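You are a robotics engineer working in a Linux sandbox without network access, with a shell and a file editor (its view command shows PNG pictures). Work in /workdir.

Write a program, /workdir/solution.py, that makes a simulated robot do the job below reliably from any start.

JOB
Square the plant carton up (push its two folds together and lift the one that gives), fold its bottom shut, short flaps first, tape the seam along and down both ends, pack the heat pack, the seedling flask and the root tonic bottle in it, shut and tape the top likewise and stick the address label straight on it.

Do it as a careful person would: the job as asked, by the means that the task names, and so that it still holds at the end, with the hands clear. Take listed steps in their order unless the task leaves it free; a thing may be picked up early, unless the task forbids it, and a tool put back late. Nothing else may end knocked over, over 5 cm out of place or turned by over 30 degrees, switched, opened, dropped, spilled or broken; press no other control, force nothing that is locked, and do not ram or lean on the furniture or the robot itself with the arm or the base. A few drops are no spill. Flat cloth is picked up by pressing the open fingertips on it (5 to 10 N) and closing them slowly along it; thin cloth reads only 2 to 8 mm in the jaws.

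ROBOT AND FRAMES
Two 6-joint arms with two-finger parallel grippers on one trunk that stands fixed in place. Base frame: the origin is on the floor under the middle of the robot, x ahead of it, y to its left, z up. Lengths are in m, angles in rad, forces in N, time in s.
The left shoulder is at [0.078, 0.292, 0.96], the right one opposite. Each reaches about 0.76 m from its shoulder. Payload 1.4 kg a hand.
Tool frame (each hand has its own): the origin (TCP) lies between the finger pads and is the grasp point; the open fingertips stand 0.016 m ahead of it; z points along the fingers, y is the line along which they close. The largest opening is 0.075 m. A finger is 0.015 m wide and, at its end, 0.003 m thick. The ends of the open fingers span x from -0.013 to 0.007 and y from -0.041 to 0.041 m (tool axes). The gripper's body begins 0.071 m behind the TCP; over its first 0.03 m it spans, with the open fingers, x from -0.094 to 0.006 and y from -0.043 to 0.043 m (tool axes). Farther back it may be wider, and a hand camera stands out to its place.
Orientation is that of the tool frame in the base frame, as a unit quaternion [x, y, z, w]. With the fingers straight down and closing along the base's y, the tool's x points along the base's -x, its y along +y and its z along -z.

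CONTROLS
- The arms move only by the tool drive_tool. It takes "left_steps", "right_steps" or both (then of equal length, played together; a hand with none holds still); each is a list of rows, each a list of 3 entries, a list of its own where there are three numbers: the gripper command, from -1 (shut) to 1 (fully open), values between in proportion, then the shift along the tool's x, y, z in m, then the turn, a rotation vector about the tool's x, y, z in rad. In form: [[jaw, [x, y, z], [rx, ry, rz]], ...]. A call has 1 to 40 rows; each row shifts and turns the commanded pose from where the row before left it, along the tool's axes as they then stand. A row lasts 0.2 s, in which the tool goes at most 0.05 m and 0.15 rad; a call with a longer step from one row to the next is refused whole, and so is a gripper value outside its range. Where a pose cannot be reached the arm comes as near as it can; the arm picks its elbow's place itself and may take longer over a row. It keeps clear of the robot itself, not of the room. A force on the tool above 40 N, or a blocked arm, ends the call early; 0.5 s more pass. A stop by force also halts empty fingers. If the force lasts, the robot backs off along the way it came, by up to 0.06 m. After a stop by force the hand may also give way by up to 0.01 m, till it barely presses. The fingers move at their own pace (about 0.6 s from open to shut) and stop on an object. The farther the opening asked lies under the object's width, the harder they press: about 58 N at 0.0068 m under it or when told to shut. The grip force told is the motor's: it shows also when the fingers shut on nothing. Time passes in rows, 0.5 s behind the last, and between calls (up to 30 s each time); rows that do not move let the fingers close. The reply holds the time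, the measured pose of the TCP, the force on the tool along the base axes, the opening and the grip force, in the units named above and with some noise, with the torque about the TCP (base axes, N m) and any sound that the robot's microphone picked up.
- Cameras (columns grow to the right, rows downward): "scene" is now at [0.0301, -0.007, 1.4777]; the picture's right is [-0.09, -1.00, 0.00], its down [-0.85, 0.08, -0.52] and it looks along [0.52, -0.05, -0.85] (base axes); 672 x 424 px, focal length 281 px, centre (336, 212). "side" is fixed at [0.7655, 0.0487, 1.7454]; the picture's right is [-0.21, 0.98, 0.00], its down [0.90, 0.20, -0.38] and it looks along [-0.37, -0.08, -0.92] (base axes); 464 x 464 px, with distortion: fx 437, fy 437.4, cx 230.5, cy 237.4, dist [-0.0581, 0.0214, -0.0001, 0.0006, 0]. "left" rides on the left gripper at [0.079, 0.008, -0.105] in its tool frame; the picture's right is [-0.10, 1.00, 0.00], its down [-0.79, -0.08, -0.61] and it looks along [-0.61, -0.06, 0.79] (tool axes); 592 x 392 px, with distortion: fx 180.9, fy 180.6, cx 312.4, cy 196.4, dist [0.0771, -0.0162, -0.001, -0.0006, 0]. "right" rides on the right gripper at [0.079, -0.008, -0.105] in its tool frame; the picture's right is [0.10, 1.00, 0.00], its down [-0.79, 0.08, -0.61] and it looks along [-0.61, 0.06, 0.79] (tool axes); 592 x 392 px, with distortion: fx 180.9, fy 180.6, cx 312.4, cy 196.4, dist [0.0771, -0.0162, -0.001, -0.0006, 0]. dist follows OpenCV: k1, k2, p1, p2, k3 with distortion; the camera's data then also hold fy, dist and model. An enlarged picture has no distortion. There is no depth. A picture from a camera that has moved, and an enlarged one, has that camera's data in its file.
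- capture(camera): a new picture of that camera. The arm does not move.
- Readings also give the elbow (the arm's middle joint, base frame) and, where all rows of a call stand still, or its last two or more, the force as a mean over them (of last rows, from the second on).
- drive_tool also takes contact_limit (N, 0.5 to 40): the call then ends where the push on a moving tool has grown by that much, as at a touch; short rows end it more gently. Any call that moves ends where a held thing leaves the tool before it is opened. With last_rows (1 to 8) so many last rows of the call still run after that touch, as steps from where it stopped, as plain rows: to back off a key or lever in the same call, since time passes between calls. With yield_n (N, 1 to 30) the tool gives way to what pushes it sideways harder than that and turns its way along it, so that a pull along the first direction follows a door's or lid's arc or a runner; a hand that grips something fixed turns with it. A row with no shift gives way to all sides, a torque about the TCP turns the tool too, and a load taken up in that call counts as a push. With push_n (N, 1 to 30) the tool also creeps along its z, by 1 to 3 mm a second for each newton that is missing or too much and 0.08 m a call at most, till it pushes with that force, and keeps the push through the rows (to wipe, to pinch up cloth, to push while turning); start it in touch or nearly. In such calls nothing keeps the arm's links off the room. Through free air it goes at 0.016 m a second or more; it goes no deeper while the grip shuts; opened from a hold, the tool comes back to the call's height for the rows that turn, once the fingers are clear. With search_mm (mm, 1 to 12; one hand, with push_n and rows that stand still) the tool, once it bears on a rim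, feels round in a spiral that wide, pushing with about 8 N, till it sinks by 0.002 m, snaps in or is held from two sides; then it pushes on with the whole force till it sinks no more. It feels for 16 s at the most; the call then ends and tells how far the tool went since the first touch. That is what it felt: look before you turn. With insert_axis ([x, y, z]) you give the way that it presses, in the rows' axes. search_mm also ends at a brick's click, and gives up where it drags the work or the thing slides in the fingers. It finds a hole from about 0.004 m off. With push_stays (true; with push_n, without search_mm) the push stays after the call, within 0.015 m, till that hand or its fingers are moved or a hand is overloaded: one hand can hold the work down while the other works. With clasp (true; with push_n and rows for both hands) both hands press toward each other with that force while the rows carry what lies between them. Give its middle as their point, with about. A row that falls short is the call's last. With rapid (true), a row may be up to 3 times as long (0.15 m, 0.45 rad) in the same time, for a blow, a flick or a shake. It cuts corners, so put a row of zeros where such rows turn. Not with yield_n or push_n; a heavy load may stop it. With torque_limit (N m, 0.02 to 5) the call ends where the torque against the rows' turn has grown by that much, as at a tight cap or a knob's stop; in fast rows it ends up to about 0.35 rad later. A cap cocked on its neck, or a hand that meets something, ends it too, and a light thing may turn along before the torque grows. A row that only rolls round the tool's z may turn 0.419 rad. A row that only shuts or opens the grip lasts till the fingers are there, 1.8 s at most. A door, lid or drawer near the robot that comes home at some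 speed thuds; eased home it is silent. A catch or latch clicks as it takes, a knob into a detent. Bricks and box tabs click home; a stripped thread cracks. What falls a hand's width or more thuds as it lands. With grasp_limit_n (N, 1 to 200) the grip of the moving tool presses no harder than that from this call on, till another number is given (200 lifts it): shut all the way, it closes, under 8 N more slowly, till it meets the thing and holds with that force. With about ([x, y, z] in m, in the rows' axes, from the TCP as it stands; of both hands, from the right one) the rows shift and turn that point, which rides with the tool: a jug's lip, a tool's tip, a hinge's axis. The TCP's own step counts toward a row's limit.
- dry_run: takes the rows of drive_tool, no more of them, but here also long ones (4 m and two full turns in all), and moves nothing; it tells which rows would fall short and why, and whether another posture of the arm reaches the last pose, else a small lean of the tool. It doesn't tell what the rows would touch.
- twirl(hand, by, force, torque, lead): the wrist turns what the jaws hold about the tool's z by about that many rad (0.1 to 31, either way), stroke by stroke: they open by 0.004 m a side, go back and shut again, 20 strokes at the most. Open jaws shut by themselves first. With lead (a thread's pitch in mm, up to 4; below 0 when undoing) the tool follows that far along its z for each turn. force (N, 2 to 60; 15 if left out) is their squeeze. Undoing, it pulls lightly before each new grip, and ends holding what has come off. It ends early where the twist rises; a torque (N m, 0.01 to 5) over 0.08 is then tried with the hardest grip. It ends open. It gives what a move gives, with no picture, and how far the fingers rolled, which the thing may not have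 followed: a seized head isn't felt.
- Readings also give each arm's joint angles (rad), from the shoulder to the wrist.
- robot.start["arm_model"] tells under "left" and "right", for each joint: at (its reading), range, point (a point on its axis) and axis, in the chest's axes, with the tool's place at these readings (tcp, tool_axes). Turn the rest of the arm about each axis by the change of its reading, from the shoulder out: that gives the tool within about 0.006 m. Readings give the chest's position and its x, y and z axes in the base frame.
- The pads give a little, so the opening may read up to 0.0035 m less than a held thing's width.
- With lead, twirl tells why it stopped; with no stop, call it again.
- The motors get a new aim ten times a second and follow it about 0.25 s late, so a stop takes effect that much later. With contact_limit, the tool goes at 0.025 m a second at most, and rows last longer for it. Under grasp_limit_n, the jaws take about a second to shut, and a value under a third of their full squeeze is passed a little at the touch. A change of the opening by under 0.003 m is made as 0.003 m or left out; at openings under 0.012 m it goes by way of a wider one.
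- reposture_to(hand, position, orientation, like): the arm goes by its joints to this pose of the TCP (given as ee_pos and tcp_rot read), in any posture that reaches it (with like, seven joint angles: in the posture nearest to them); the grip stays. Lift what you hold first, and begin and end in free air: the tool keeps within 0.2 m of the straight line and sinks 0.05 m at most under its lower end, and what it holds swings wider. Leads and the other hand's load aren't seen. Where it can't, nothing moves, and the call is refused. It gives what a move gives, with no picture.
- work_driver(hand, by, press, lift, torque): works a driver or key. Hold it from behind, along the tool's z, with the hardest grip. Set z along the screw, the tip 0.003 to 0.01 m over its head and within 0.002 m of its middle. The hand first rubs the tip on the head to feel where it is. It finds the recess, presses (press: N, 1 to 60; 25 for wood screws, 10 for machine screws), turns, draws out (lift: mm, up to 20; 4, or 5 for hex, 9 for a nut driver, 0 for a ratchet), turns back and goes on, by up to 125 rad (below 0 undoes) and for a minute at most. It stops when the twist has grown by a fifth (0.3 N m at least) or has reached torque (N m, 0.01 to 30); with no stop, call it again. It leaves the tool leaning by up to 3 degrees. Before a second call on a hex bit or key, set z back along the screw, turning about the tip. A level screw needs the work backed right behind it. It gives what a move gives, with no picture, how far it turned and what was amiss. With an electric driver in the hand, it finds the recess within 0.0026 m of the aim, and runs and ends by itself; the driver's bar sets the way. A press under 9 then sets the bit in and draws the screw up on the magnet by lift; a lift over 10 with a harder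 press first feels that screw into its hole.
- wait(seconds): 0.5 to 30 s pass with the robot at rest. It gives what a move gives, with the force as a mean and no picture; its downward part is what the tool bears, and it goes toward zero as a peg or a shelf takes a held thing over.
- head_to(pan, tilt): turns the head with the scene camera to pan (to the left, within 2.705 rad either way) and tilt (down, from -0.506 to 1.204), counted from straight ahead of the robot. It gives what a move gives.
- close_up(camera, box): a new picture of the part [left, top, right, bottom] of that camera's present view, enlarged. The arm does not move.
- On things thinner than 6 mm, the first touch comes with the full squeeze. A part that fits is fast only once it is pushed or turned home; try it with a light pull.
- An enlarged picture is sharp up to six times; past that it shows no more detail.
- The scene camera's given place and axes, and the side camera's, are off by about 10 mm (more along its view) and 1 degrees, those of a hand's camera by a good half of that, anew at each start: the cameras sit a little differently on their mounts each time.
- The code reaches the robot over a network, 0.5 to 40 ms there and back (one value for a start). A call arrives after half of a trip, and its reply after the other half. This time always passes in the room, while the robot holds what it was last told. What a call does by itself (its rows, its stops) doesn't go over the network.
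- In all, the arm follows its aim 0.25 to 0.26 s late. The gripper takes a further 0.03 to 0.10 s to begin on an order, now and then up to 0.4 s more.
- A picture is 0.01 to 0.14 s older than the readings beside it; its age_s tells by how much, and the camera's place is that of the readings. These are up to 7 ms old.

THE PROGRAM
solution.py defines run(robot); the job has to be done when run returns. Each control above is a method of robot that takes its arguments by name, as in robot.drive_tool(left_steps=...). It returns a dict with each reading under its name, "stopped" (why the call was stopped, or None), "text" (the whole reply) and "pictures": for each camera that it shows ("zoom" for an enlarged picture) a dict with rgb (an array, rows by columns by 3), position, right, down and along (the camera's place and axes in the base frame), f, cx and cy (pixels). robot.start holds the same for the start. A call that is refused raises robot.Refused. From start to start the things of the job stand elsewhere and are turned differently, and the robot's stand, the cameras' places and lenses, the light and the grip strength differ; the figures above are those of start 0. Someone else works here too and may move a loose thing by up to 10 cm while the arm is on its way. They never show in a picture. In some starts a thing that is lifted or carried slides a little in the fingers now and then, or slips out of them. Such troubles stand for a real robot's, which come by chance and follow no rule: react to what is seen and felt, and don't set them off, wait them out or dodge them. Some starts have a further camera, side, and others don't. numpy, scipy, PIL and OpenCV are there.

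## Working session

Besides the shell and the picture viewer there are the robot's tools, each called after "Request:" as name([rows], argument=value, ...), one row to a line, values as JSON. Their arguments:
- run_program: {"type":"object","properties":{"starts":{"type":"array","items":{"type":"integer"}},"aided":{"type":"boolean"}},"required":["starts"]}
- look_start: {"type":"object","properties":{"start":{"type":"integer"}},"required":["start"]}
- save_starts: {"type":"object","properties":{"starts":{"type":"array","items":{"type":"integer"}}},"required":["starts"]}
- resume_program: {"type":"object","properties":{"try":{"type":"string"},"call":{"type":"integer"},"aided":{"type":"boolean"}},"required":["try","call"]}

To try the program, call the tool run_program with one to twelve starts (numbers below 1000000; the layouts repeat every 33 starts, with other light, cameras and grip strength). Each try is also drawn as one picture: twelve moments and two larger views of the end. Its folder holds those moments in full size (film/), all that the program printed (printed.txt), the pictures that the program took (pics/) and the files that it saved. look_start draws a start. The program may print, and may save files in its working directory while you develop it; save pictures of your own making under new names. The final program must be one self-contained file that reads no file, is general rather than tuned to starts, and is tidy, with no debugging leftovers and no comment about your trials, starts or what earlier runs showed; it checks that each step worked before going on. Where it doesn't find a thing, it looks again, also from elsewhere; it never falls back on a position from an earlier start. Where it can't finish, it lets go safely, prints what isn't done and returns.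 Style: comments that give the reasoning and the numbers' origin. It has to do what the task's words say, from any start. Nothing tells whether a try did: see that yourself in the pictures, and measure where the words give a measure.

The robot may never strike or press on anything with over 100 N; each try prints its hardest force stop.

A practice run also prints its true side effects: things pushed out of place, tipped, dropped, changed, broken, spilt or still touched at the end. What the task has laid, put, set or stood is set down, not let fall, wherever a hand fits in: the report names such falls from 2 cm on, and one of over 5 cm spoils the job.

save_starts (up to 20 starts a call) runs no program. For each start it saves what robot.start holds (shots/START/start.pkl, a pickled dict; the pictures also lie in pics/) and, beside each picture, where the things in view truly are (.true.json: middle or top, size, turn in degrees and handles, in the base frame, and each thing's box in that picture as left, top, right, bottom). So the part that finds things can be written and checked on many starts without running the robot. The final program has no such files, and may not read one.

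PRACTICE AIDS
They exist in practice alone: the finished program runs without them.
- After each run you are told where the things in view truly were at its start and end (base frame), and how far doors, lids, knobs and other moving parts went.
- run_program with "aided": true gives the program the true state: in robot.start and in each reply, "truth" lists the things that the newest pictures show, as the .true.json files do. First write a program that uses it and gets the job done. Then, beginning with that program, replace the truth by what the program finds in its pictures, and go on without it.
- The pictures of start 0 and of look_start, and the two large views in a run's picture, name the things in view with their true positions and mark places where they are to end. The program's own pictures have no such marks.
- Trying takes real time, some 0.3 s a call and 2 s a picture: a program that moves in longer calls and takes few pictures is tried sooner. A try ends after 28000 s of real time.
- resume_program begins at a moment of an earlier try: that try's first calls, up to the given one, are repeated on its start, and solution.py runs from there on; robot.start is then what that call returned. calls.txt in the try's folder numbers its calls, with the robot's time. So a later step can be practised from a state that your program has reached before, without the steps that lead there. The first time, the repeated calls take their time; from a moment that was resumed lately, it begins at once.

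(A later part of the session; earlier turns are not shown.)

Request:
run_program(starts=[319,320,321,322,323,324,326,327,328,329,330,331])

```text
start 319: the program ran to its end; ended at 1347 s after 842 calls; force stops 0; side effects: none; picture: runs/173_start319/film.png
truly, at the start (base frame, m): heat pack middle [0.542, 0.188, 0.751], turned 112.0 degrees; plant carton inside top [0.426, 0.02, 0.818], turned -90.0 degrees; seedling flask middle [0.333, 0.211, 0.779], turned 162.0 degrees; root tonic bottle middle [0.64, 0.088, 0.781], turned -117.0 degrees; address label middle [0.513, -0.36, 0.815], turned -90.0 degrees; plant carton back bottom flap middle [0.382, -0.13, 0.751], turned to 0.0 degrees (shut 90.0, open 0.0); plant carton left bottom flap middle [0.386, 0.055, 0.748], turned to 0.0 degrees (shut 90.0, open 0.0); plant carton front bottom flap middle [0.382, 0.02, 0.742], turned to 0.0 degrees (shut 90.0, open 0.0); plant carton back wall middle [0.476, -0.13, 0.751], turned to 178.0 degrees (shut 90.0, open 0.0); plant carton left wall middle [0.476, 0.055, 0.748], turned to 2.0 degrees (shut 90.0, open 0.0); plant carton back top flap middle [0.57, -0.13, 0.751], turned to 0.0 degrees (shut 90.0, open 0.0); plant carton left top flap middle [0.566, 0.055, 0.748], turned to 0.0 degrees (shut 90.0, open 0.0); green tape gun middle [0.507, 0.329, 0.769], turned 2.0 degrees; plant carton front top flap middle [0.57, 0.02, 0.742], turned to 0.0 degrees (shut 90.0, open 0.0); label feeder middle [0.539, -0.36, 0.777], turned -90.0 degrees
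truly, at the end (base frame, m): plant carton middle [0.488, -0.024, 0.797], turned -150.0 degrees; heat pack middle [0.389, 0.026, 0.758], turned 32.0 degrees; plant carton inside top [0.45, 0.043, 0.748], turned -150.0 degrees; root tonic bottle middle [0.434, 0.09, 0.784], turned -141.0 degrees; address label middle [0.437, 0.077, 0.855], turned -60.0 degrees; pot deck middle [0.518, -0.645, 0.754], turned -2.0 degrees; label feeder middle [0.539, -0.36, 0.777], turned -90.0 degrees; green tape gun middle [0.505, 0.329, 0.769], turned 2.0 degrees; parts block middle [0.408, -0.87, 0.748], turned -90.0 degrees
truly, parts that move: plant carton back bottom flap turns from 90 (shut) to 0 (open) degrees: 0 at the start, -19 to 90.4 on the way, 90 at the end; plant carton left bottom flap turns from 90 (shut) to 0 (open) degrees: 0 at the start, 0 to 157.2 on the way, 89.7 at the end; plant carton front bottom flap turns from 90 (shut) to 0 (open) degrees: 0 at the start, -0.3 to 90.4 on the way, 90 at the end; plant carton back wall turns from 90 (shut) to 0 (open) degrees: 178 at the start, 45 to 178 on the way, 89.6 at the end; plant carton left wall turns from 90 (shut) to 0 (open) degrees: 2 at the start, 2 to 135 on the way, 90.4 at the end; plant carton back top flap turns from 90 (shut) to 0 (open) degrees: 0 at the start, -1.2 to 90.5 on the way, 90.4 at the end; plant carton left top flap turns from 90 (shut) to 0 (open) degrees: 0 at the start, -0.7 to 154.1 on the way, 92.3 at the end; plant carton front top flap turns from 90 (shut) to 0 (open) degrees: 0 at the start, -2 to 90.5 on the way, 90.4 at the end

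start 320: the program ran to its end; ended at 1282 s after 792 calls; force stops 0; side effects: none; picture: runs/173_start320/film.png
truly, at the start (base frame, m): heat pack middle [0.562, 0.251, 0.751], turned 17.0 degrees; plant carton inside top [0.438, 0.061, 0.818], turned -85.0 degrees; seedling flask middle [0.372, 0.216, 0.779], turned -14.0 degrees; root tonic bottle middle [0.669, 0.003, 0.781], turned 116.0 degrees; address label middle [0.629, -0.327, 0.815], turned -76.0 degrees; plant carton left bottom flap middle [0.394, 0.092, 0.748], turned to 0.0 degrees (shut 90.0, open 0.0); plant carton front bottom flap middle [0.394, 0.057, 0.742], turned to 0.0 degrees (shut 90.0, open 0.0); plant carton back bottom flap middle [0.407, -0.092, 0.751], turned to 0.0 degrees (shut 90.0, open 0.0); plant carton left wall middle [0.484, 0.1, 0.748], turned to 2.0 degrees (shut 90.0, open 0.0); plant carton back wall middle [0.5, -0.084, 0.751], turned to 178.0 degrees (shut 90.0, open 0.0); plant carton left top flap middle [0.574, 0.108, 0.748], turned to 0.0 degrees (shut 90.0, open 0.0); plant carton front top flap middle [0.581, 0.073, 0.742], turned to 0.0 degrees (shut 90.0, open 0.0); green tape gun middle [0.541, 0.371, 0.769], turned 1.0 degrees; plant carton back top flap middle [0.594, -0.076, 0.751], turned to 0.0 degrees (shut 90.0, open 0.0)
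truly, at the end (base frame, m): plant carton middle [0.485, -0.019, 0.797], turned -146.0 degrees; heat pack middle [0.383, 0.029, 0.758], turned -145.0 degrees; plant carton inside top [0.442, 0.044, 0.748], turned -146.0 degrees; seedling flask middle [0.465, 0.014, 0.783], turned 133.0 degrees; root tonic bottle middle [0.432, 0.084, 0.784], turned 109.0 degrees; address label middle [0.426, 0.076, 0.855], turned -57.0 degrees; pot deck middle [0.518, -0.595, 0.754], turned -2.0 degrees; parts block middle [0.408, -0.82, 0.748], turned -90.0 degrees; level float middle [0.408, -0.863, 0.789], turned -90.0 degrees; green tape gun middle [0.536, 0.372, 0.769], turned 2.0 degrees
truly, parts that move: plant carton left bottom flap turns from 90 (shut) to 0 (open) degrees: 0 at the start, 0 to 157 on the way, 89.7 at the end; plant carton front bottom flap turns from 90 (shut) to 0 (open) degrees: 0 at the start, -0.1 to 90.4 on the way, 90 at the end; plant carton back bottom flap turns from 90 (shut) to 0 (open) degrees: 0 at the start, -18.5 to 90.4 on the way, 90 at the end; plant carton left wall turns from 90 (shut) to 0 (open) degrees: 2 at the start, 2 to 135 on the way, 91 at the end; plant carton back wall turns from 90 (shut) to 0 (open) degrees: 178 at the start, 45 to 178 on the way, 89 at the end; plant carton left top flap turns from 90 (shut) to 0 (open) degrees: 0 at the start, -0.2 to 156.5 on the way, 92.6 at the end; plant carton front top flap turns from 90 (shut) to 0 (open) degrees: 0 at the start, -1.4 to 90.5 on the way, 90.4 at the end; plant carton back top flap turns from 90 (shut) to 0 (open) degrees: 0 at the start, -0.9 to 90.5 on the way, 90.4 at the end

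start 321: the program ran to its end; ended at 1339 s after 851 calls; force stops 0; side effects: none; picture: runs/173_start321/film.png
truly, at the start (base frame, m): heat pack middle [0.432, 0.24, 0.751], turned 87.0 degrees; plant carton inside top [0.426, 0.07, 0.818], turned -90.0 degrees; seedling flask middle [0.645, 0.077, 0.779], turned -20.0 degrees; root tonic bottle middle [0.366, 0.274, 0.781], turned 168.0 degrees; address label middle [0.513, -0.31, 0.815], turned -90.0 degrees; plant carton back bottom flap middle [0.382, -0.08, 0.751], turned to 0.0 degrees (shut 90.0, open 0.0); plant carton left bottom flap middle [0.386, 0.105, 0.748], turned to 0.0 degrees (shut 90.0, open 0.0); plant carton front bottom flap middle [0.382, 0.07, 0.742], turned to 0.0 degrees (shut 90.0, open 0.0); plant carton back wall middle [0.476, -0.08, 0.751], turned to 178.0 degrees (shut 90.0, open 0.0); plant carton left wall middle [0.476, 0.105, 0.748], turned to 2.0 degrees (shut 90.0, open 0.0); plant carton left top flap middle [0.566, 0.105, 0.748], turned to 0.0 degrees (shut 90.0, open 0.0); plant carton back top flap middle [0.57, -0.08, 0.751], turned to 0.0 degrees (shut 90.0, open 0.0); plant carton front top flap middle [0.57, 0.07, 0.742], turned to 0.0 degrees (shut 90.0, open 0.0); green tape gun middle [0.507, 0.379, 0.769], turned 2.0 degrees; label feeder middle [0.539, -0.31, 0.777], turned -90.0 degrees
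truly, at the end (base frame, m): plant carton middle [0.489, -0.023, 0.797], turned -145.0 degrees; heat pack middle [0.382, 0.021, 0.758], turned 33.0 degrees; plant carton inside top [0.445, 0.04, 0.748], turned -145.0 degrees; seedling flask middle [0.469, 0.015, 0.783], turned 147.0 degrees; root tonic bottle middle [0.437, 0.086, 0.784], turned 137.0 degrees; address label middle [0.424, 0.073, 0.855], turned -55.0 degrees; pot deck middle [0.518, -0.595, 0.754], turned -2.0 degrees; green tape gun middle [0.498, 0.379, 0.769], turned 3.0 degrees; parts block middle [0.408, -0.82, 0.748], turned -90.0 degrees; level float middle [0.408, -0.863, 0.789], turned -90.0 degrees; label feeder middle [0.539, -0.311, 0.777], turned -90.0 degrees
truly, parts that move: plant carton back bottom flap turns from 90 (shut) to 0 (open) degrees: 0 at the start, -20.4 to 90.4 on the way, 90 at the end; plant carton left bottom flap turns from 90 (shut) to 0 (open) degrees: 0 at the start, 0 to 156.1 on the way, 89.8 at the end; plant carton front bottom flap turns from 90 (shut) to 0 (open) degrees: 0 at the start, -0.1 to 90.4 on the way, 90 at the end; plant carton back wall turns from 90 (shut) to 0 (open) degrees: 178 at the start, 45 to 178 on the way, 88.4 at the end; plant carton left wall turns from 90 (shut) to 0 (open) degrees: 2 at the start, 2 to 135 on the way, 91.6 at the end; plant carton left top flap turns from 90 (shut) to 0 (open) degrees: 0 at the start, -1.5 to 155 on the way, 91.8 at the end; plant carton back top flap turns from 90 (shut) to 0 (open) degrees: 0 at the start, -0.7 to 90.4 on the way, 90.4 at the end; plant carton front top flap turns from 90 (shut) to 0 (open) degrees: 0 at the start, -2.5 to 90.4 on the way, 90.3 at the end

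start 322: the program ran to its end; ended at 1341 s after 831 calls; force stops 0; side effects: none; picture: runs/173_start322/film.png
truly, at the start (base frame, m): plant carton middle [0.423, -0.013, 0.742], turned -99.0 degrees; heat pack middle [0.469, 0.209, 0.751], turned 2.0 degrees; plant carton inside top [0.374, -0.005, 0.818], turned -99.0 degrees; seedling flask middle [0.316, 0.219, 0.779], turned 47.0 degrees; root tonic bottle middle [0.596, 0.102, 0.781], turned 114.0 degrees; address label middle [0.391, -0.371, 0.815], turned -112.0 degrees; plant carton back bottom flap middle [0.307, -0.146, 0.751], turned to 0.0 degrees (shut 90.0, open 0.0); plant carton back wall middle [0.399, -0.161, 0.751], turned to 178.0 degrees (shut 90.0, open 0.0); plant carton front bottom flap middle [0.331, 0.002, 0.742], turned to 0.0 degrees (shut 90.0, open 0.0); plant carton left bottom flap middle [0.34, 0.036, 0.748], turned to 0.0 degrees (shut 90.0, open 0.0); plant carton back top flap middle [0.492, -0.176, 0.751], turned to 0.0 degrees (shut 90.0, open 0.0); plant carton left wall middle [0.429, 0.022, 0.748], turned to 2.0 degrees (shut 90.0, open 0.0); plant carton front top flap middle [0.516, -0.028, 0.742], turned to 0.0 degrees (shut 90.0, open 0.0); plant carton left top flap middle [0.518, 0.007, 0.748], turned to 0.0 degrees (shut 90.0, open 0.0); label feeder middle [0.415, -0.381, 0.777], turned -112.0 degrees; green tape gun middle [0.534, 0.327, 0.769], turned 1.0 degrees
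truly, at the end (base frame, m): plant carton middle [0.486, -0.024, 0.797], turned -148.0 degrees; heat pack middle [0.387, 0.027, 0.758], turned -148.0 degrees; plant carton inside top [0.445, 0.041, 0.748], turned -148.0 degrees; seedling flask middle [0.469, 0.009, 0.783], turned 158.0 degrees; root tonic bottle middle [0.433, 0.087, 0.784], turned 65.0 degrees; address label middle [0.425, 0.072, 0.855], turned -59.0 degrees; label feeder middle [0.415, -0.381, 0.777], turned -112.0 degrees; pot deck middle [0.468, -0.645, 0.754], turned -2.0 degrees; folded green t-shirt middle [0.605, 0.611, 0.769], turned -89.0 degrees; parts block middle [0.358, -0.87, 0.748], turned -90.0 degrees; folded green t-shirt middle [0.613, 0.602, 0.749], turned -91.0 degrees; green tape gun middle [0.525, 0.328, 0.769], turned 2.0 degrees; level float middle [0.358, -0.913, 0.789], turned -90.0 degrees
truly, parts that move: plant carton back bottom flap turns from 90 (shut) to 0 (open) degrees: 0 at the start, -20.2 to 90.4 on the way, 90 at the end; plant carton back wall turns from 90 (shut) to 0 (open) degrees: 178 at the start, 45 to 178 on the way, 89.5 at the end; plant carton front bottom flap turns from 90 (shut) to 0 (open) degrees: 0 at the start, -1.5 to 90.4 on the way, 90 at the end; plant carton left bottom flap turns from 90 (shut) to 0 (open) degrees: 0 at the start, 0 to 154.8 on the way, 89.7 at the end; plant carton back top flap turns from 90 (shut) to 0 (open) degrees: 0 at the start, -1.4 to 90.5 on the way, 90.5 at the end; plant carton left wall turns from 90 (shut) to 0 (open) degrees: 2 at the start, 2 to 135 on the way, 90.5 at the end; plant carton front top flap turns from 90 (shut) to 0 (open) degrees: 0 at the start, -2.4 to 90.5 on the way, 90.4 at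 the end; plant carton left top flap turns from 90 (shut) to 0 (open) degrees: 0 at the start, -1.1 to 156.2 on the way, 93.3 at the end

start 323: the program ran to its end; ended at 1333 s after 847 calls; force stops 0; side effects: none; picture: runs/173_start323/film.png
truly, at the start (base frame, m): heat pack middle [0.633, 0.326, 0.751], turned 66.0 degrees; plant carton inside top [0.407, 0.161, 0.818], turned -89.0 degrees; seedling flask middle [0.474, 0.358, 0.779], turned 77.0 degrees; root tonic bottle middle [0.645, 0.145, 0.781], turned 169.0 degrees; address label middle [0.643, -0.194, 0.815], turned -104.0 degrees; plant carton back bottom flap middle [0.366, 0.01, 0.751], turned to 0.0 degrees (shut 90.0, open 0.0); plant carton left bottom flap middle [0.366, 0.195, 0.748], turned to 0.0 degrees (shut 90.0, open 0.0); plant carton back wall middle [0.459, 0.012, 0.751], turned to 178.0 degrees (shut 90.0, open 0.0); plant carton front bottom flap middle [0.363, 0.16, 0.742], turned to 0.0 degrees (shut 90.0, open 0.0); plant carton left wall middle [0.456, 0.197, 0.748], turned to 2.0 degrees (shut 90.0, open 0.0); plant carton back top flap middle [0.553, 0.014, 0.751], turned to 0.0 degrees (shut 90.0, open 0.0); plant carton left top flap middle [0.546, 0.199, 0.748], turned to 0.0 degrees (shut 90.0, open 0.0); plant carton front top flap middle [0.55, 0.164, 0.742], turned to 0.0 degrees (shut 90.0, open 0.0); green tape gun middle [0.547, 0.481, 0.769], turned 1.0 degrees
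truly, at the end (base frame, m): plant carton middle [0.491, -0.029, 0.797], turned -150.0 degrees; heat pack middle [0.399, 0.027, 0.758], turned -148.0 degrees; plant carton inside top [0.453, 0.037, 0.748], turned -150.0 degrees; seedling flask middle [0.477, 0.0, 0.783], turned -134.0 degrees; root tonic bottle middle [0.446, 0.08, 0.784], turned 66.0 degrees; address label middle [0.436, 0.071, 0.855], turned -60.0 degrees; parts block middle [0.458, -0.72, 0.748], turned -90.0 degrees; level float middle [0.458, -0.763, 0.789], turned -90.0 degrees; green tape gun middle [0.54, 0.481, 0.769], turned 1.0 degrees; level tube middle [0.458, -0.812, 0.78], turned -90.0 degrees; pot deck middle [0.568, -0.495, 0.754], turned -2.0 degrees
truly, parts that move: plant carton back bottom flap turns from 90 (shut) to 0 (open) degrees: 0 at the start, -21.6 to 90.4 on the way, 90 at the end; plant carton left bottom flap turns from 90 (shut) to 0 (open) degrees: 0 at the start, 0 to 155.2 on the way, 89.7 at the end; plant carton back wall turns from 90 (shut) to 0 (open) degrees: 178 at the start, 45 to 178 on the way, 88.9 at the end; plant carton front bottom flap turns from 90 (shut) to 0 (open) degrees: 0 at the start, -1.5 to 90.4 on the way, 90 at the end; plant carton left wall turns from 90 (shut) to 0 (open) degrees: 2 at the start, 2 to 135 on the way, 91.1 at the end; plant carton back top flap turns from 90 (shut) to 0 (open) degrees: 0 at the start, -1.3 to 90.4 on the way, 90.4 at the end; plant carton left top flap turns from 90 (shut) to 0 (open) degrees: 0 at the start, -0.3 to 155.1 on the way, 91.9 at the end; plant carton front top flap turns from 90 (shut) to 0 (open) degrees: 0 at the start, -1.9 to 90.5 on the way, 90.4 at the end

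start 324: the program ran to its end; ended at 1301 s after 821 calls; force stops 0; side effects: none; picture: runs/173_start324/film.png
truly, at the start (base frame, m): plant carton middle [0.454, 0.023, 0.742], turned -103.0 degrees; heat pack middle [0.587, 0.249, 0.751], turned 23.0 degrees; plant carton inside top [0.405, 0.034, 0.818], turned -103.0 degrees; seedling flask middle [0.427, 0.246, 0.779], turned 153.0 degrees; root tonic bottle middle [0.696, 0.004, 0.781], turned 30.0 degrees; address label middle [0.589, -0.315, 0.815], turned -96.0 degrees; plant carton back bottom flap middle [0.329, -0.103, 0.751], turned to 0.0 degrees (shut 90.0, open 0.0); plant carton right bottom flap middle [0.325, -0.138, 0.744], turned to -0.0 degrees (shut 90.0, open 0.0); plant carton back wall middle [0.421, -0.123, 0.751], turned to 178.0 degrees (shut 90.0, open 0.0); plant carton front bottom flap middle [0.362, 0.044, 0.742], turned to 0.0 degrees (shut 90.0, open 0.0); plant carton left bottom flap middle [0.374, 0.077, 0.748], turned to 0.0 degrees (shut 90.0, open 0.0); plant carton left wall middle [0.461, 0.057, 0.748], turned to 2.0 degrees (shut 90.0, open 0.0); plant carton back top flap middle [0.512, -0.144, 0.751], turned to 0.0 degrees (shut 90.0, open 0.0); plant carton front top flap middle [0.545, 0.003, 0.742], turned to 0.0 degrees (shut 90.0, open 0.0); plant carton left top flap middle [0.549, 0.038, 0.748], turned to 0.0 degrees (shut 90.0, open 0.0); green tape gun middle [0.538, 0.387, 0.769], turned 3.0 degrees
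truly, at the end (base frame, m): plant carton middle [0.491, -0.018, 0.797], turned -147.0 degrees; heat pack middle [0.391, 0.033, 0.758], turned -147.0 degrees; plant carton inside top [0.449, 0.047, 0.748], turned -147.0 degrees; seedling flask middle [0.473, 0.016, 0.783], turned -67.0 degrees; root tonic bottle middle [0.438, 0.086, 0.784], turned 16.0 degrees; address label middle [0.431, 0.079, 0.855], turned -57.0 degrees; pot deck middle [0.518, -0.595, 0.754], turned -2.0 degrees; parts block middle [0.408, -0.82, 0.748], turned -90.0 degrees; green tape gun middle [0.535, 0.388, 0.769], turned 3.0 degrees; level float middle [0.408, -0.863, 0.789], turned -90.0 degrees
truly, parts that move: plant carton back bottom flap turns from 90 (shut) to 0 (open) degrees: 0 at the start, -22.2 to 90.4 on the way, 90 at the end; plant carton right bottom flap turns from 90 (shut) to 0 (open) degrees: -0 at the start, -0.2 to 148.3 on the way, 89.7 at the end; plant carton back wall turns from 90 (shut) to 0 (open) degrees: 178 at the start, 45 to 178 on the way, 88.9 at the end; plant carton front bottom flap turns from 90 (shut) to 0 (open) degrees: 0 at the start, -0.9 to 90.4 on the way, 90 at the end; plant carton left bottom flap turns from 90 (shut) to 0 (open) degrees: 0 at the start, 0 to 156.1 on the way, 89.7 at the end; plant carton left wall turns from 90 (shut) to 0 (open) degrees: 2 at the start, 2 to 135 on the way, 91.1 at the end; plant carton back top flap turns from 90 (shut) to 0 (open) degrees: 0 at the start, -1.4 to 90.3 on the way, 90.3 at the end; plant carton front top flap turns from 90 (shut) to 0 (open) degrees: 0 at the start, -2 to 90.3 on the way, 90.3 at the end

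start 326: the program ran to its end; ended at 1332 s after 806 calls; force stops 0; side effects: none; picture: runs/173_start326/film.png
truly, at the start (base frame, m): plant carton middle [0.476, 0.07, 0.742], turned -90.0 degrees; heat pack middle [0.578, 0.255, 0.751], turned -3.0 degrees; plant carton inside top [0.426, 0.07, 0.818], turned -90.0 degrees; seedling flask middle [0.473, 0.247, 0.779], turned 43.0 degrees; root tonic bottle middle [0.648, 0.157, 0.781], turned 104.0 degrees; address label middle [0.513, -0.31, 0.815], turned -90.0 degrees; plant carton back bottom flap middle [0.382, -0.08, 0.751], turned to 0.0 degrees (shut 90.0, open 0.0); plant carton front bottom flap middle [0.382, 0.07, 0.742], turned to 0.0 degrees (shut 90.0, open 0.0); plant carton back wall middle [0.476, -0.08, 0.751], turned to 178.0 degrees (shut 90.0, open 0.0); plant carton left bottom flap middle [0.386, 0.105, 0.748], turned to 0.0 degrees (shut 90.0, open 0.0); plant carton left wall middle [0.476, 0.105, 0.748], turned to 2.0 degrees (shut 90.0, open 0.0); green tape gun middle [0.507, 0.379, 0.769], turned 2.0 degrees; plant carton back top flap middle [0.57, -0.08, 0.751], turned to 0.0 degrees (shut 90.0, open 0.0); plant carton front top flap middle [0.57, 0.07, 0.742], turned to 0.0 degrees (shut 90.0, open 0.0); label feeder middle [0.539, -0.31, 0.777], turned -90.0 degrees; plant carton left top flap middle [0.566, 0.105, 0.748], turned to 0.0 degrees (shut 90.0, open 0.0)
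truly, at the end (base frame, m): plant carton middle [0.488, -0.028, 0.797], turned -149.0 degrees; heat pack middle [0.387, 0.026, 0.758], turned -147.0 degrees; plant carton inside top [0.449, 0.038, 0.748], turned -149.0 degrees; seedling flask middle [0.467, 0.009, 0.783], turned -168.0 degrees; root tonic bottle middle [0.437, 0.076, 0.784], turned 61.0 degrees; address label middle [0.434, 0.072, 0.855], turned -60.0 degrees; pot deck middle [0.518, -0.595, 0.754], turned -2.0 degrees; green tape gun middle [0.499, 0.377, 0.769], turned 3.0 degrees; parts block middle [0.408, -0.82, 0.748], turned -90.0 degrees; level float middle [0.408, -0.863, 0.789], turned -90.0 degrees; label feeder middle [0.539, -0.31, 0.777], turned -90.0 degrees
truly, parts that move: plant carton back bottom flap turns from 90 (shut) to 0 (open) degrees: 0 at the start, -18.5 to 90.6 on the way, 90 at the end; plant carton front bottom flap turns from 90 (shut) to 0 (open) degrees: 0 at the start, -0.1 to 90.7 on the way, 90 at the end; plant carton back wall turns from 90 (shut) to 0 (open) degrees: 178 at the start, 45 to 178 on the way, 89.8 at the end; plant carton left bottom flap turns from 90 (shut) to 0 (open) degrees: 0 at the start, 0 to 157.1 on the way, 90.4 at the end; plant carton left wall turns from 90 (shut) to 0 (open) degrees: 2 at the start, 2 to 135 on the way, 90.2 at the end; plant carton back top flap turns from 90 (shut) to 0 (open) degrees: 0 at the start, -1 to 90.6 on the way, 90.5 at the end; plant carton front top flap turns from 90 (shut) to 0 (open) degrees: 0 at the start, -1.8 to 90.6 on the way, 90.5 at the end; plant carton left top flap turns from 90 (shut) to 0 (open) degrees: 0 at the start, -0.3 to 158.2 on the way, 93.9 at the end

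start 327: the program ran to its end; ended at 1290 s after 813 calls; force stops 0; side effects: none; picture: runs/173_start327/film.png
truly, at the start (base frame, m): heat pack middle [0.613, 0.245, 0.751], turned -16.0 degrees; plant carton inside top [0.443, 0.061, 0.818], turned -95.0 degrees; seedling flask middle [0.356, 0.234, 0.779], turned -132.0 degrees; root tonic bottle middle [0.431, 0.239, 0.781], turned 90.0 degrees; address label middle [0.451, -0.276, 0.815], turned -104.0 degrees; plant carton back bottom flap middle [0.384, -0.084, 0.751], turned to 0.0 degrees (shut 90.0, open 0.0); plant carton front bottom flap middle [0.398, 0.065, 0.742], turned to 0.0 degrees (shut 90.0, open 0.0); plant carton left bottom flap middle [0.406, 0.1, 0.748], turned to 0.0 degrees (shut 90.0, open 0.0); plant carton back wall middle [0.478, -0.093, 0.751], turned to 178.0 degrees (shut 90.0, open 0.0); label feeder middle [0.476, -0.282, 0.777], turned -104.0 degrees; plant carton left wall middle [0.495, 0.091, 0.748], turned to 2.0 degrees (shut 90.0, open 0.0); plant carton back top flap middle [0.571, -0.102, 0.751], turned to 0.0 degrees (shut 90.0, open 0.0); green tape gun middle [0.52, 0.372, 0.769], turned -1.0 degrees; plant carton front top flap middle [0.585, 0.047, 0.742], turned to 0.0 degrees (shut 90.0, open 0.0); plant carton left top flap middle [0.585, 0.083, 0.748], turned to 0.0 degrees (shut 90.0, open 0.0)
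truly, at the end (base frame, m): plant carton middle [0.483, -0.019, 0.797], turned -149.0 degrees; heat pack middle [0.382, 0.033, 0.758], turned -148.0 degrees; seedling flask middle [0.464, 0.013, 0.783], turned 12.0 degrees; root tonic bottle middle [0.436, 0.089, 0.784], turned 37.0 degrees; address label middle [0.432, 0.079, 0.855], turned -61.0 degrees; pot deck middle [0.518, -0.595, 0.754], turned -2.0 degrees; parts block middle [0.408, -0.82, 0.748], turned -90.0 degrees; label feeder middle [0.476, -0.282, 0.777], turned -104.0 degrees; green tape gun middle [0.514, 0.368, 0.769], turned 0.0 degrees; level float middle [0.408, -0.863, 0.789], turned -90.0 degrees
truly, parts that move: plant carton back bottom flap turns from 90 (shut) to 0 (open) degrees: 0 at the start, -19.3 to 90.5 on the way, 90 at the end; plant carton front bottom flap turns from 90 (shut) to 0 (open) degrees: 0 at the start, -0.1 to 90.6 on the way, 90 at the end; plant carton left bottom flap turns from 90 (shut) to 0 (open) degrees: 0 at the start, 0 to 158.2 on the way, 89.7 at the end; plant carton back wall turns from 90 (shut) to 0 (open) degrees: 178 at the start, 45 to 178 on the way, 89.4 at the end; plant carton left wall turns from 90 (shut) to 0 (open) degrees: 2 at the start, 2 to 135 on the way, 90.6 at the end; plant carton back top flap turns from 90 (shut) to 0 (open) degrees: 0 at the start, -0.7 to 90.5 on the way, 90.5 at the end; plant carton front top flap turns from 90 (shut) to 0 (open) degrees: 0 at the start, -1.7 to 90.6 on the way, 90.5 at the end; plant carton left top flap turns from 90 (shut) to 0 (open) degrees: 0 at the start, -0.7 to 156.4 on the way, 93.6 at the end

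start 328: the program ran to its end; ended at 1338 s after 823 calls; force stops 0; side effects: none; picture: runs/173_start328/film.png
truly, at the start (base frame, m): heat pack middle [0.686, 0.205, 0.751], turned -71.0 degrees; plant carton inside top [0.495, 0.068, 0.818], turned -109.0 degrees; seedling flask middle [0.406, 0.244, 0.779], turned -157.0 degrees; root tonic bottle middle [0.497, 0.219, 0.781], turned -50.0 degrees; address label middle [0.495, -0.341, 0.815], turned -109.0 degrees; plant carton back bottom flap middle [0.404, -0.06, 0.751], turned to 0.0 degrees (shut 90.0, open 0.0); plant carton left bottom flap middle [0.468, 0.114, 0.748], turned to 0.0 degrees (shut 90.0, open 0.0); plant carton front bottom flap middle [0.453, 0.082, 0.742], turned to 0.0 degrees (shut 90.0, open 0.0); plant carton back wall middle [0.493, -0.09, 0.751], turned to 178.0 degrees (shut 90.0, open 0.0); plant carton left wall middle [0.553, 0.085, 0.748], turned to 2.0 degrees (shut 90.0, open 0.0); green tape gun middle [0.557, 0.379, 0.769], turned 2.0 degrees; plant carton back top flap middle [0.582, -0.121, 0.751], turned to 0.0 degrees (shut 90.0, open 0.0); label feeder middle [0.519, -0.35, 0.777], turned -109.0 degrees; plant carton left top flap middle [0.638, 0.055, 0.748], turned to 0.0 degrees (shut 90.0, open 0.0); plant carton front top flap middle [0.631, 0.021, 0.742], turned to 0.0 degrees (shut 90.0, open 0.0)
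truly, at the end (base frame, m): plant carton middle [0.49, -0.018, 0.797], turned -150.0 degrees; heat pack middle [0.388, 0.034, 0.758], turned -149.0 degrees; seedling flask middle [0.474, 0.016, 0.783], turned -21.0 degrees; root tonic bottle middle [0.444, 0.089, 0.784], turned -142.0 degrees; address label middle [0.436, 0.08, 0.855], turned -60.0 degrees; label feeder middle [0.519, -0.35, 0.777], turned -109.0 degrees; pot deck middle [0.568, -0.595, 0.754], turned -2.0 degrees; parts block middle [0.458, -0.82, 0.748], turned -90.0 degrees; green tape gun middle [0.548, 0.376, 0.769], turned 2.0 degrees; level float middle [0.458, -0.863, 0.789], turned -90.0 degrees
truly, parts that move: plant carton back bottom flap turns from 90 (shut) to 0 (open) degrees: 0 at the start, -20.4 to 90.4 on the way, 90 at the end; plant carton left bottom flap turns from 90 (shut) to 0 (open) degrees: 0 at the start, 0 to 155.6 on the way, 89.7 at the end; plant carton front bottom flap turns from 90 (shut) to 0 (open) degrees: 0 at the start, -0.3 to 90.4 on the way, 90 at the end; plant carton back wall turns from 90 (shut) to 0 (open) degrees: 178 at the start, 45 to 178 on the way, 88.9 at the end; plant carton left wall turns from 90 (shut) to 0 (open) degrees: 2 at the start, 2 to 135 on the way, 91.1 at the end; plant carton back top flap turns from 90 (shut) to 0 (open) degrees: 0 at the start, -1 to 90.4 on the way, 90.4 at the end; plant carton left top flap turns from 90 (shut) to 0 (open) degrees: 0 at the start, 0 to 154.9 on the way, 91.8 at the end; plant carton front top flap turns from 90 (shut) to 0 (open) degrees: 0 at the start, -2.6 to 90.5 on the way, 90.4 at the end

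start 329: the program ran to its end; ended at 1473 s after 896 calls; force stops 0; side effects: none; picture: runs/173_start329/film.png
truly, at the start (base frame, m): heat pack middle [0.694, -0.018, 0.751], turned 107.0 degrees; plant carton inside top [0.484, 0.151, 0.818], turned -103.0 degrees; seedling flask middle [0.425, 0.32, 0.779], turned 136.0 degrees; root tonic bottle middle [0.654, 0.334, 0.781], turned -152.0 degrees; address label middle [0.651, -0.184, 0.815], turned -118.0 degrees; plant carton left bottom flap middle [0.452, 0.194, 0.748], turned to 0.0 degrees (shut 90.0, open 0.0); plant carton front bottom flap middle [0.44, 0.16, 0.742], turned to 0.0 degrees (shut 90.0, open 0.0); plant carton left wall middle [0.54, 0.174, 0.748], turned to 2.0 degrees (shut 90.0, open 0.0); plant carton back bottom flap middle [0.408, 0.014, 0.751], turned to 0.0 degrees (shut 90.0, open 0.0); plant carton right bottom flap middle [0.404, -0.021, 0.744], turned to -0.0 degrees (shut 90.0, open 0.0); plant carton back wall middle [0.499, -0.006, 0.751], turned to 178.0 degrees (shut 90.0, open 0.0); pot deck middle [0.568, -0.495, 0.754], turned -2.0 degrees; plant carton left top flap middle [0.627, 0.154, 0.748], turned to 0.0 degrees (shut 90.0, open 0.0); plant carton right wall middle [0.491, -0.041, 0.744], turned to 2.0 degrees (shut 90.0, open 0.0); plant carton front top flap middle [0.624, 0.119, 0.742], turned to 0.0 degrees (shut 90.0, open 0.0); parts block middle [0.458, -0.72, 0.748], turned -90.0 degrees
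truly, at the end (base frame, m): plant carton middle [0.493, -0.03, 0.797], turned -149.0 degrees; heat pack middle [0.389, 0.023, 0.758], turned 34.0 degrees; plant carton inside top [0.453, 0.036, 0.748], turned -149.0 degrees; seedling flask middle [0.469, 0.013, 0.783], turned -180.0 degrees; root tonic bottle middle [0.446, 0.079, 0.784], turned -178.0 degrees; address label middle [0.437, 0.071, 0.855], turned -59.0 degrees; parts block middle [0.458, -0.72, 0.748], turned -90.0 degrees; level float middle [0.458, -0.763, 0.789], turned -90.0 degrees; level tube middle [0.458, -0.812, 0.78], turned -90.0 degrees; pot deck middle [0.568, -0.495, 0.754], turned -2.0 degrees; green tape gun middle [0.59, 0.437, 0.769], turned 2.0 degrees
truly, parts that move: plant carton left bottom flap turns from 90 (shut) to 0 (open) degrees: 0 at the start, 0 to 156 on the way, 91 at the end; plant carton front bottom flap turns from 90 (shut) to 0 (open) degrees: 0 at the start, -0.6 to 90.6 on the way, 90 at the end; plant carton left wall turns from 90 (shut) to 0 (open) degrees: 2 at the start, 2 to 135 on the way, 90.7 at the end; plant carton back bottom flap turns from 90 (shut) to 0 (open) degrees: 0 at the start, -19.4 to 90.5 on the way, 90 at the end; plant carton right bottom flap turns from 90 (shut) to 0 (open) degrees: -0 at the start, -0.1 to 156.3 on the way, 89.7 at the end; plant carton back wall turns from 90 (shut) to 0 (open) degrees: 178 at the start, 45 to 178 on the way, 89.3 at the end; plant carton left top flap turns from 90 (shut) to 0 (open) degrees: 0 at the start, -0.1 to 154.8 on the way, 93.1 at the end; plant carton right wall turns from 90 (shut) to 0 (open) degrees: 2 at the start, 2 to 135 on the way, 90.7 at the end

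start 330: the program ran to its end; ended at 1353 s after 847 calls; force stops 0; side effects: none; picture: runs/173_start330/film.png
truly, at the start (base frame, m): plant carton middle [0.399, 0.044, 0.742], turned -78.0 degrees; heat pack middle [0.641, 0.237, 0.751], turned 24.0 degrees; plant carton inside top [0.351, 0.033, 0.818], turned -78.0 degrees; seedling flask middle [0.361, 0.239, 0.779], turned -95.0 degrees; root tonic bottle middle [0.454, 0.222, 0.781], turned 152.0 degrees; address label middle [0.423, -0.307, 0.815], turned -109.0 degrees; plant carton back bottom flap middle [0.339, -0.122, 0.751], turned to 0.0 degrees (shut 90.0, open 0.0); plant carton back wall middle [0.431, -0.103, 0.751], turned to 178.0 degrees (shut 90.0, open 0.0); plant carton front bottom flap middle [0.308, 0.024, 0.742], turned to 0.0 degrees (shut 90.0, open 0.0); plant carton left bottom flap middle [0.304, 0.059, 0.748], turned to 0.0 degrees (shut 90.0, open 0.0); plant carton back top flap middle [0.522, -0.083, 0.751], turned to 0.0 degrees (shut 90.0, open 0.0); plant carton left wall middle [0.392, 0.078, 0.748], turned to 2.0 degrees (shut 90.0, open 0.0); label feeder middle [0.447, -0.315, 0.777], turned -109.0 degrees; plant carton front top flap middle [0.491, 0.063, 0.742], turned to 0.0 degrees (shut 90.0, open 0.0); plant carton left top flap middle [0.48, 0.097, 0.748], turned to 0.0 degrees (shut 90.0, open 0.0); green tape gun middle [0.492, 0.387, 0.769], turned 1.0 degrees
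truly, at the end (base frame, m): plant carton middle [0.49, -0.021, 0.797], turned -146.0 degrees; heat pack middle [0.382, 0.029, 0.758], turned -147.0 degrees; plant carton inside top [0.447, 0.043, 0.748], turned -146.0 degrees; root tonic bottle middle [0.435, 0.087, 0.784], turned 117.0 degrees; address label middle [0.428, 0.073, 0.855], turned -56.0 degrees; label feeder middle [0.447, -0.315, 0.777], turned -109.0 degrees; green tape gun middle [0.486, 0.385, 0.769], turned 1.0 degrees; pot deck middle [0.518, -0.595, 0.754], turned -2.0 degrees; parts block middle [0.408, -0.82, 0.748], turned -90.0 degrees; level float middle [0.408, -0.863, 0.789], turned -90.0 degrees
truly, parts that move: plant carton back bottom flap turns from 90 (shut) to 0 (open) degrees: 0 at the start, -20.7 to 90.3 on the way, 90 at the end; plant carton back wall turns from 90 (shut) to 0 (open) degrees: 178 at the start, 45 to 178 on the way, 88.1 at the end; plant carton front bottom flap turns from 90 (shut) to 0 (open) degrees: 0 at the start, -0.5 to 90.3 on the way, 90 at the end; plant carton left bottom flap turns from 90 (shut) to 0 (open) degrees: 0 at the start, 0 to 153.2 on the way, 89.7 at the end; plant carton back top flap turns from 90 (shut) to 0 (open) degrees: 0 at the start, -1.3 to 90.4 on the way, 90.3 at the end; plant carton left wall turns from 90 (shut) to 0 (open) degrees: 2 at the start, 2 to 135 on the way, 91.9 at the end; plant carton front top flap turns from 90 (shut) to 0 (open) degrees: 0 at the start, -1.7 to 90.3 on the way, 90.3 at the end; plant carton left top flap turns from 90 (shut) to 0 (open) degrees: 0 at the start, -1 to 157 on the way, 91.8 at the end

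start 331: the program ran to its end; ended at 1301 s after 794 calls; force stops 0; side effects: none; picture: runs/173_start331/film.png
truly, at the start (base frame, m): plant carton middle [0.481, 0.037, 0.742], turned -90.0 degrees; heat pack middle [0.637, 0.208, 0.751], turned 98.0 degrees; plant carton inside top [0.431, 0.036, 0.818], turned -90.0 degrees; seedling flask middle [0.437, 0.204, 0.779], turned -13.0 degrees; root tonic bottle middle [0.519, 0.197, 0.781], turned 172.0 degrees; address label middle [0.457, -0.308, 0.815], turned -123.0 degrees; plant carton back bottom flap middle [0.388, -0.114, 0.751], turned to 0.0 degrees (shut 90.0, open 0.0); plant carton left bottom flap middle [0.391, 0.071, 0.748], turned to 0.0 degrees (shut 90.0, open 0.0); plant carton front bottom flap middle [0.387, 0.036, 0.742], turned to 0.0 degrees (shut 90.0, open 0.0); plant carton back wall middle [0.481, -0.113, 0.751], turned to 178.0 degrees (shut 90.0, open 0.0); plant carton left wall middle [0.481, 0.072, 0.748], turned to 2.0 degrees (shut 90.0, open 0.0); green tape gun middle [0.507, 0.379, 0.769], turned 2.0 degrees; label feeder middle [0.479, -0.322, 0.777], turned -123.0 degrees; plant carton left top flap middle [0.57, 0.072, 0.748], turned to 0.0 degrees (shut 90.0, open 0.0); plant carton back top flap middle [0.575, -0.113, 0.751], turned to 0.0 degrees (shut 90.0, open 0.0); plant carton front top flap middle [0.575, 0.037, 0.742], turned to 0.0 degrees (shut 90.0, open 0.0)
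truly, at the end (base frame, m): plant carton middle [0.494, -0.015, 0.797], turned -153.0 degrees; heat pack middle [0.399, 0.045, 0.758], turned 25.0 degrees; plant carton inside top [0.46, 0.054, 0.748], turned -153.0 degrees; seedling flask middle [0.474, 0.023, 0.783], turned 126.0 degrees; root tonic bottle middle [0.45, 0.096, 0.784], turned 132.0 degrees; address label middle [0.45, 0.088, 0.855], turned -64.0 degrees; pot deck middle [0.518, -0.595, 0.754], turned -2.0 degrees; label feeder middle [0.479, -0.322, 0.777], turned -123.0 degrees; green tape gun middle [0.501, 0.378, 0.769], turned 4.0 degrees; parts block middle [0.408, -0.82, 0.748], turned -90.0 degrees; level float middle [0.408, -0.863, 0.789], turned -90.0 degrees
truly, parts that move: plant carton back bottom flap turns from 90 (shut) to 0 (open) degrees: 0 at the start, -21 to 90.4 on the way, 90 at the end; plant carton left bottom flap turns from 90 (shut) to 0 (open) degrees: 0 at the start, 0 to 153.6 on the way, 89.7 at the end; plant carton front bottom flap turns from 90 (shut) to 0 (open) degrees: 0 at the start, -0.5 to 90.4 on the way, 90 at the end; plant carton back wall turns from 90 (shut) to 0 (open) degrees: 178 at the start, 45 to 178 on the way, 88.4 at the end; plant carton left wall turns from 90 (shut) to 0 (open) degrees: 2 at the start, 2 to 135 on the way, 91.6 at the end; plant carton left top flap turns from 90 (shut) to 0 (open) degrees: 0 at the start, -0.8 to 151.3 on the way, 91.5 at the end; plant carton back top flap turns from 90 (shut) to 0 (open) degrees: 0 at the start, -1.1 to 90.4 on the way, 90.4 at the end; plant carton front top flap turns from 90 (shut) to 0 (open) degrees: 0 at the start, -2.5 to 90.5 on the way, 90.4 at the end
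```

```bash
cd /workdir && ./dg 173 && for d in runs/173_*; do echo "$d: $(cat $d/printed.txt | head -3)"; done; ls runs/173_start319 runs/173_start319/film; cat mont
```

```text
start319: 
start320: 
start321: 
   S1  !! call 109 drive_tool row 4 (left hand): the held thing left the too | [109] MISHAP row 4 (left hand): the held thing left the tool; the comm

start322: 
   S4  !! call 297 drive_tool row 3 (right hand): the held thing left the to

start323: 
start324: 
   S6  !! call 337 drive_tool None ["right hand out of reach, approached as 

start326: 
   S14  !! call 621 drive_tool None ["left hand out of reach, approached as f

start327: 
start328: 
start329: 
   S1 [202] MISHAP the fingers have met something on their way to the heat p
   S4  !! call 372 drive_tool row 3 (right hand): the held thing left the to |  !! call 373 drive_tool row 1 (right hand): the held thing left the to |  !! call 374 drive_tool row 1 (left hand): the held thing left the too+

start330: 
   S1 [102] MISHAP the jaws missed the flask
   S15 [665] MISHAP the hand was held up as it folded the flap

start331: 
runs/173_start319: 
runs/173_start320: 
runs/173_start321: 
runs/173_start322: 
runs/173_start323: 
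runs/173_start324: 
runs/173_start326: 
runs/173_start327: 
runs/173_start328: 
runs/173_start329: 
runs/173_start330: 
runs/173_start331: 
runs/173_start319:
calls.txt
ck_0.pkl
ck_1.pkl
ck_10.pkl
ck_11.pkl
ck_12.pkl
ck_13.pkl
ck_14.pkl
ck_15.pkl
ck_16.pkl
ck_17.pkl
ck_18.pkl
ck_19.pkl
ck_2.pkl
ck_20.pkl
ck_3.pkl
ck_4.pkl
ck_5.pkl
ck_6.pkl
ck_7.pkl
ck_8.pkl
ck_9.pkl
film
film.png
log.txt
pics
printed.txt
rec.pkl
s_095_step1.png
s_186_step2.png
s_278_step3.png
s_298_step4.png
s_317_step5.png
s_342_step6.png
s_366_step7.png
s_462_step8.png
s_500_step9.png
s_517_step10.png
s_560_step11.png
s_585_step12.png
s_613_step13.png
s_642_step14.png
s_663_step15.png
s_680_step16.png
s_774_step17.png
s_799_step18.png
s_817_hover.png
s_830_step19.png
s_842_step20.png
solution.py
v_048_heat.pkl
v_051_heat.pkl
v_056_flas.pkl
v_057_flas.pkl
v_058_bott.pkl
v_061_bott.pkl
v_062_gun.pkl
v_069_labe.pkl
v_070_labe.pkl
v_071_labe.pkl
v_073_gun.pkl
v_076_gun.pkl
v_097_flas.pkl
v_100_flas.pkl
v_123_heat.pkl
v_125_heat.pkl
v_152_bott.pkl
v_158_bott.pkl
v_369_gun.pkl
v_371_gun.pkl
v_534_heat.pkl
v_537_heat.pkl
v_562_flas.pkl
v_565_flas.pkl
v_588_bott.pkl
v_592_bott.pkl
v_683_gun.pkl
v_686_gun.pkl
v_777_gun.pkl
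v_779_gun.pkl
v_802_labe.pkl

runs/173_start319/film:
00_0s.png
01_53s.png
02_90s.png
03_134s.png
04_207s.png
05_301s.png
06_480s.png
07_630s.png
08_785s.png
09_921s.png
10_1142s.png
11_1347s.png
#!/usr/bin/env python3
import sys,cv2,os,numpy as np
cv2.imwrite("/tmp/a.png",np.zeros((8,8,3),np.uint8))
n,W=int(sys.argv[1]),int(sys.argv[2]);ims=[]
for f in sys.argv[3:]:
    im=cv2.imread(f);im=cv2.resize(im,(W,im.shape[0]*W//im.shape[1]),interpolation=cv2.INTER_AREA)
    if not os.path.basename(f).startswith('s_'): cv2.putText(im,os.path.basename(f)[:-4],(3,14),0,0.5,(0,255,255),1)
    ims.append(im)
rows=[]
for i in range(0,len(ims),n):
    r=ims[i:i+n];H=max(a.shape[0] for a in r);row=np.zeros((H,W*min(n,len(ims)),3),np.uint8)
    for k,a in enumerate(r): row[:a.shape[0],k*W:(k+1)*W]=a
    rows.append(row)
cv2.imwrite('/tmp/a.png',np.vstack(rows))
```

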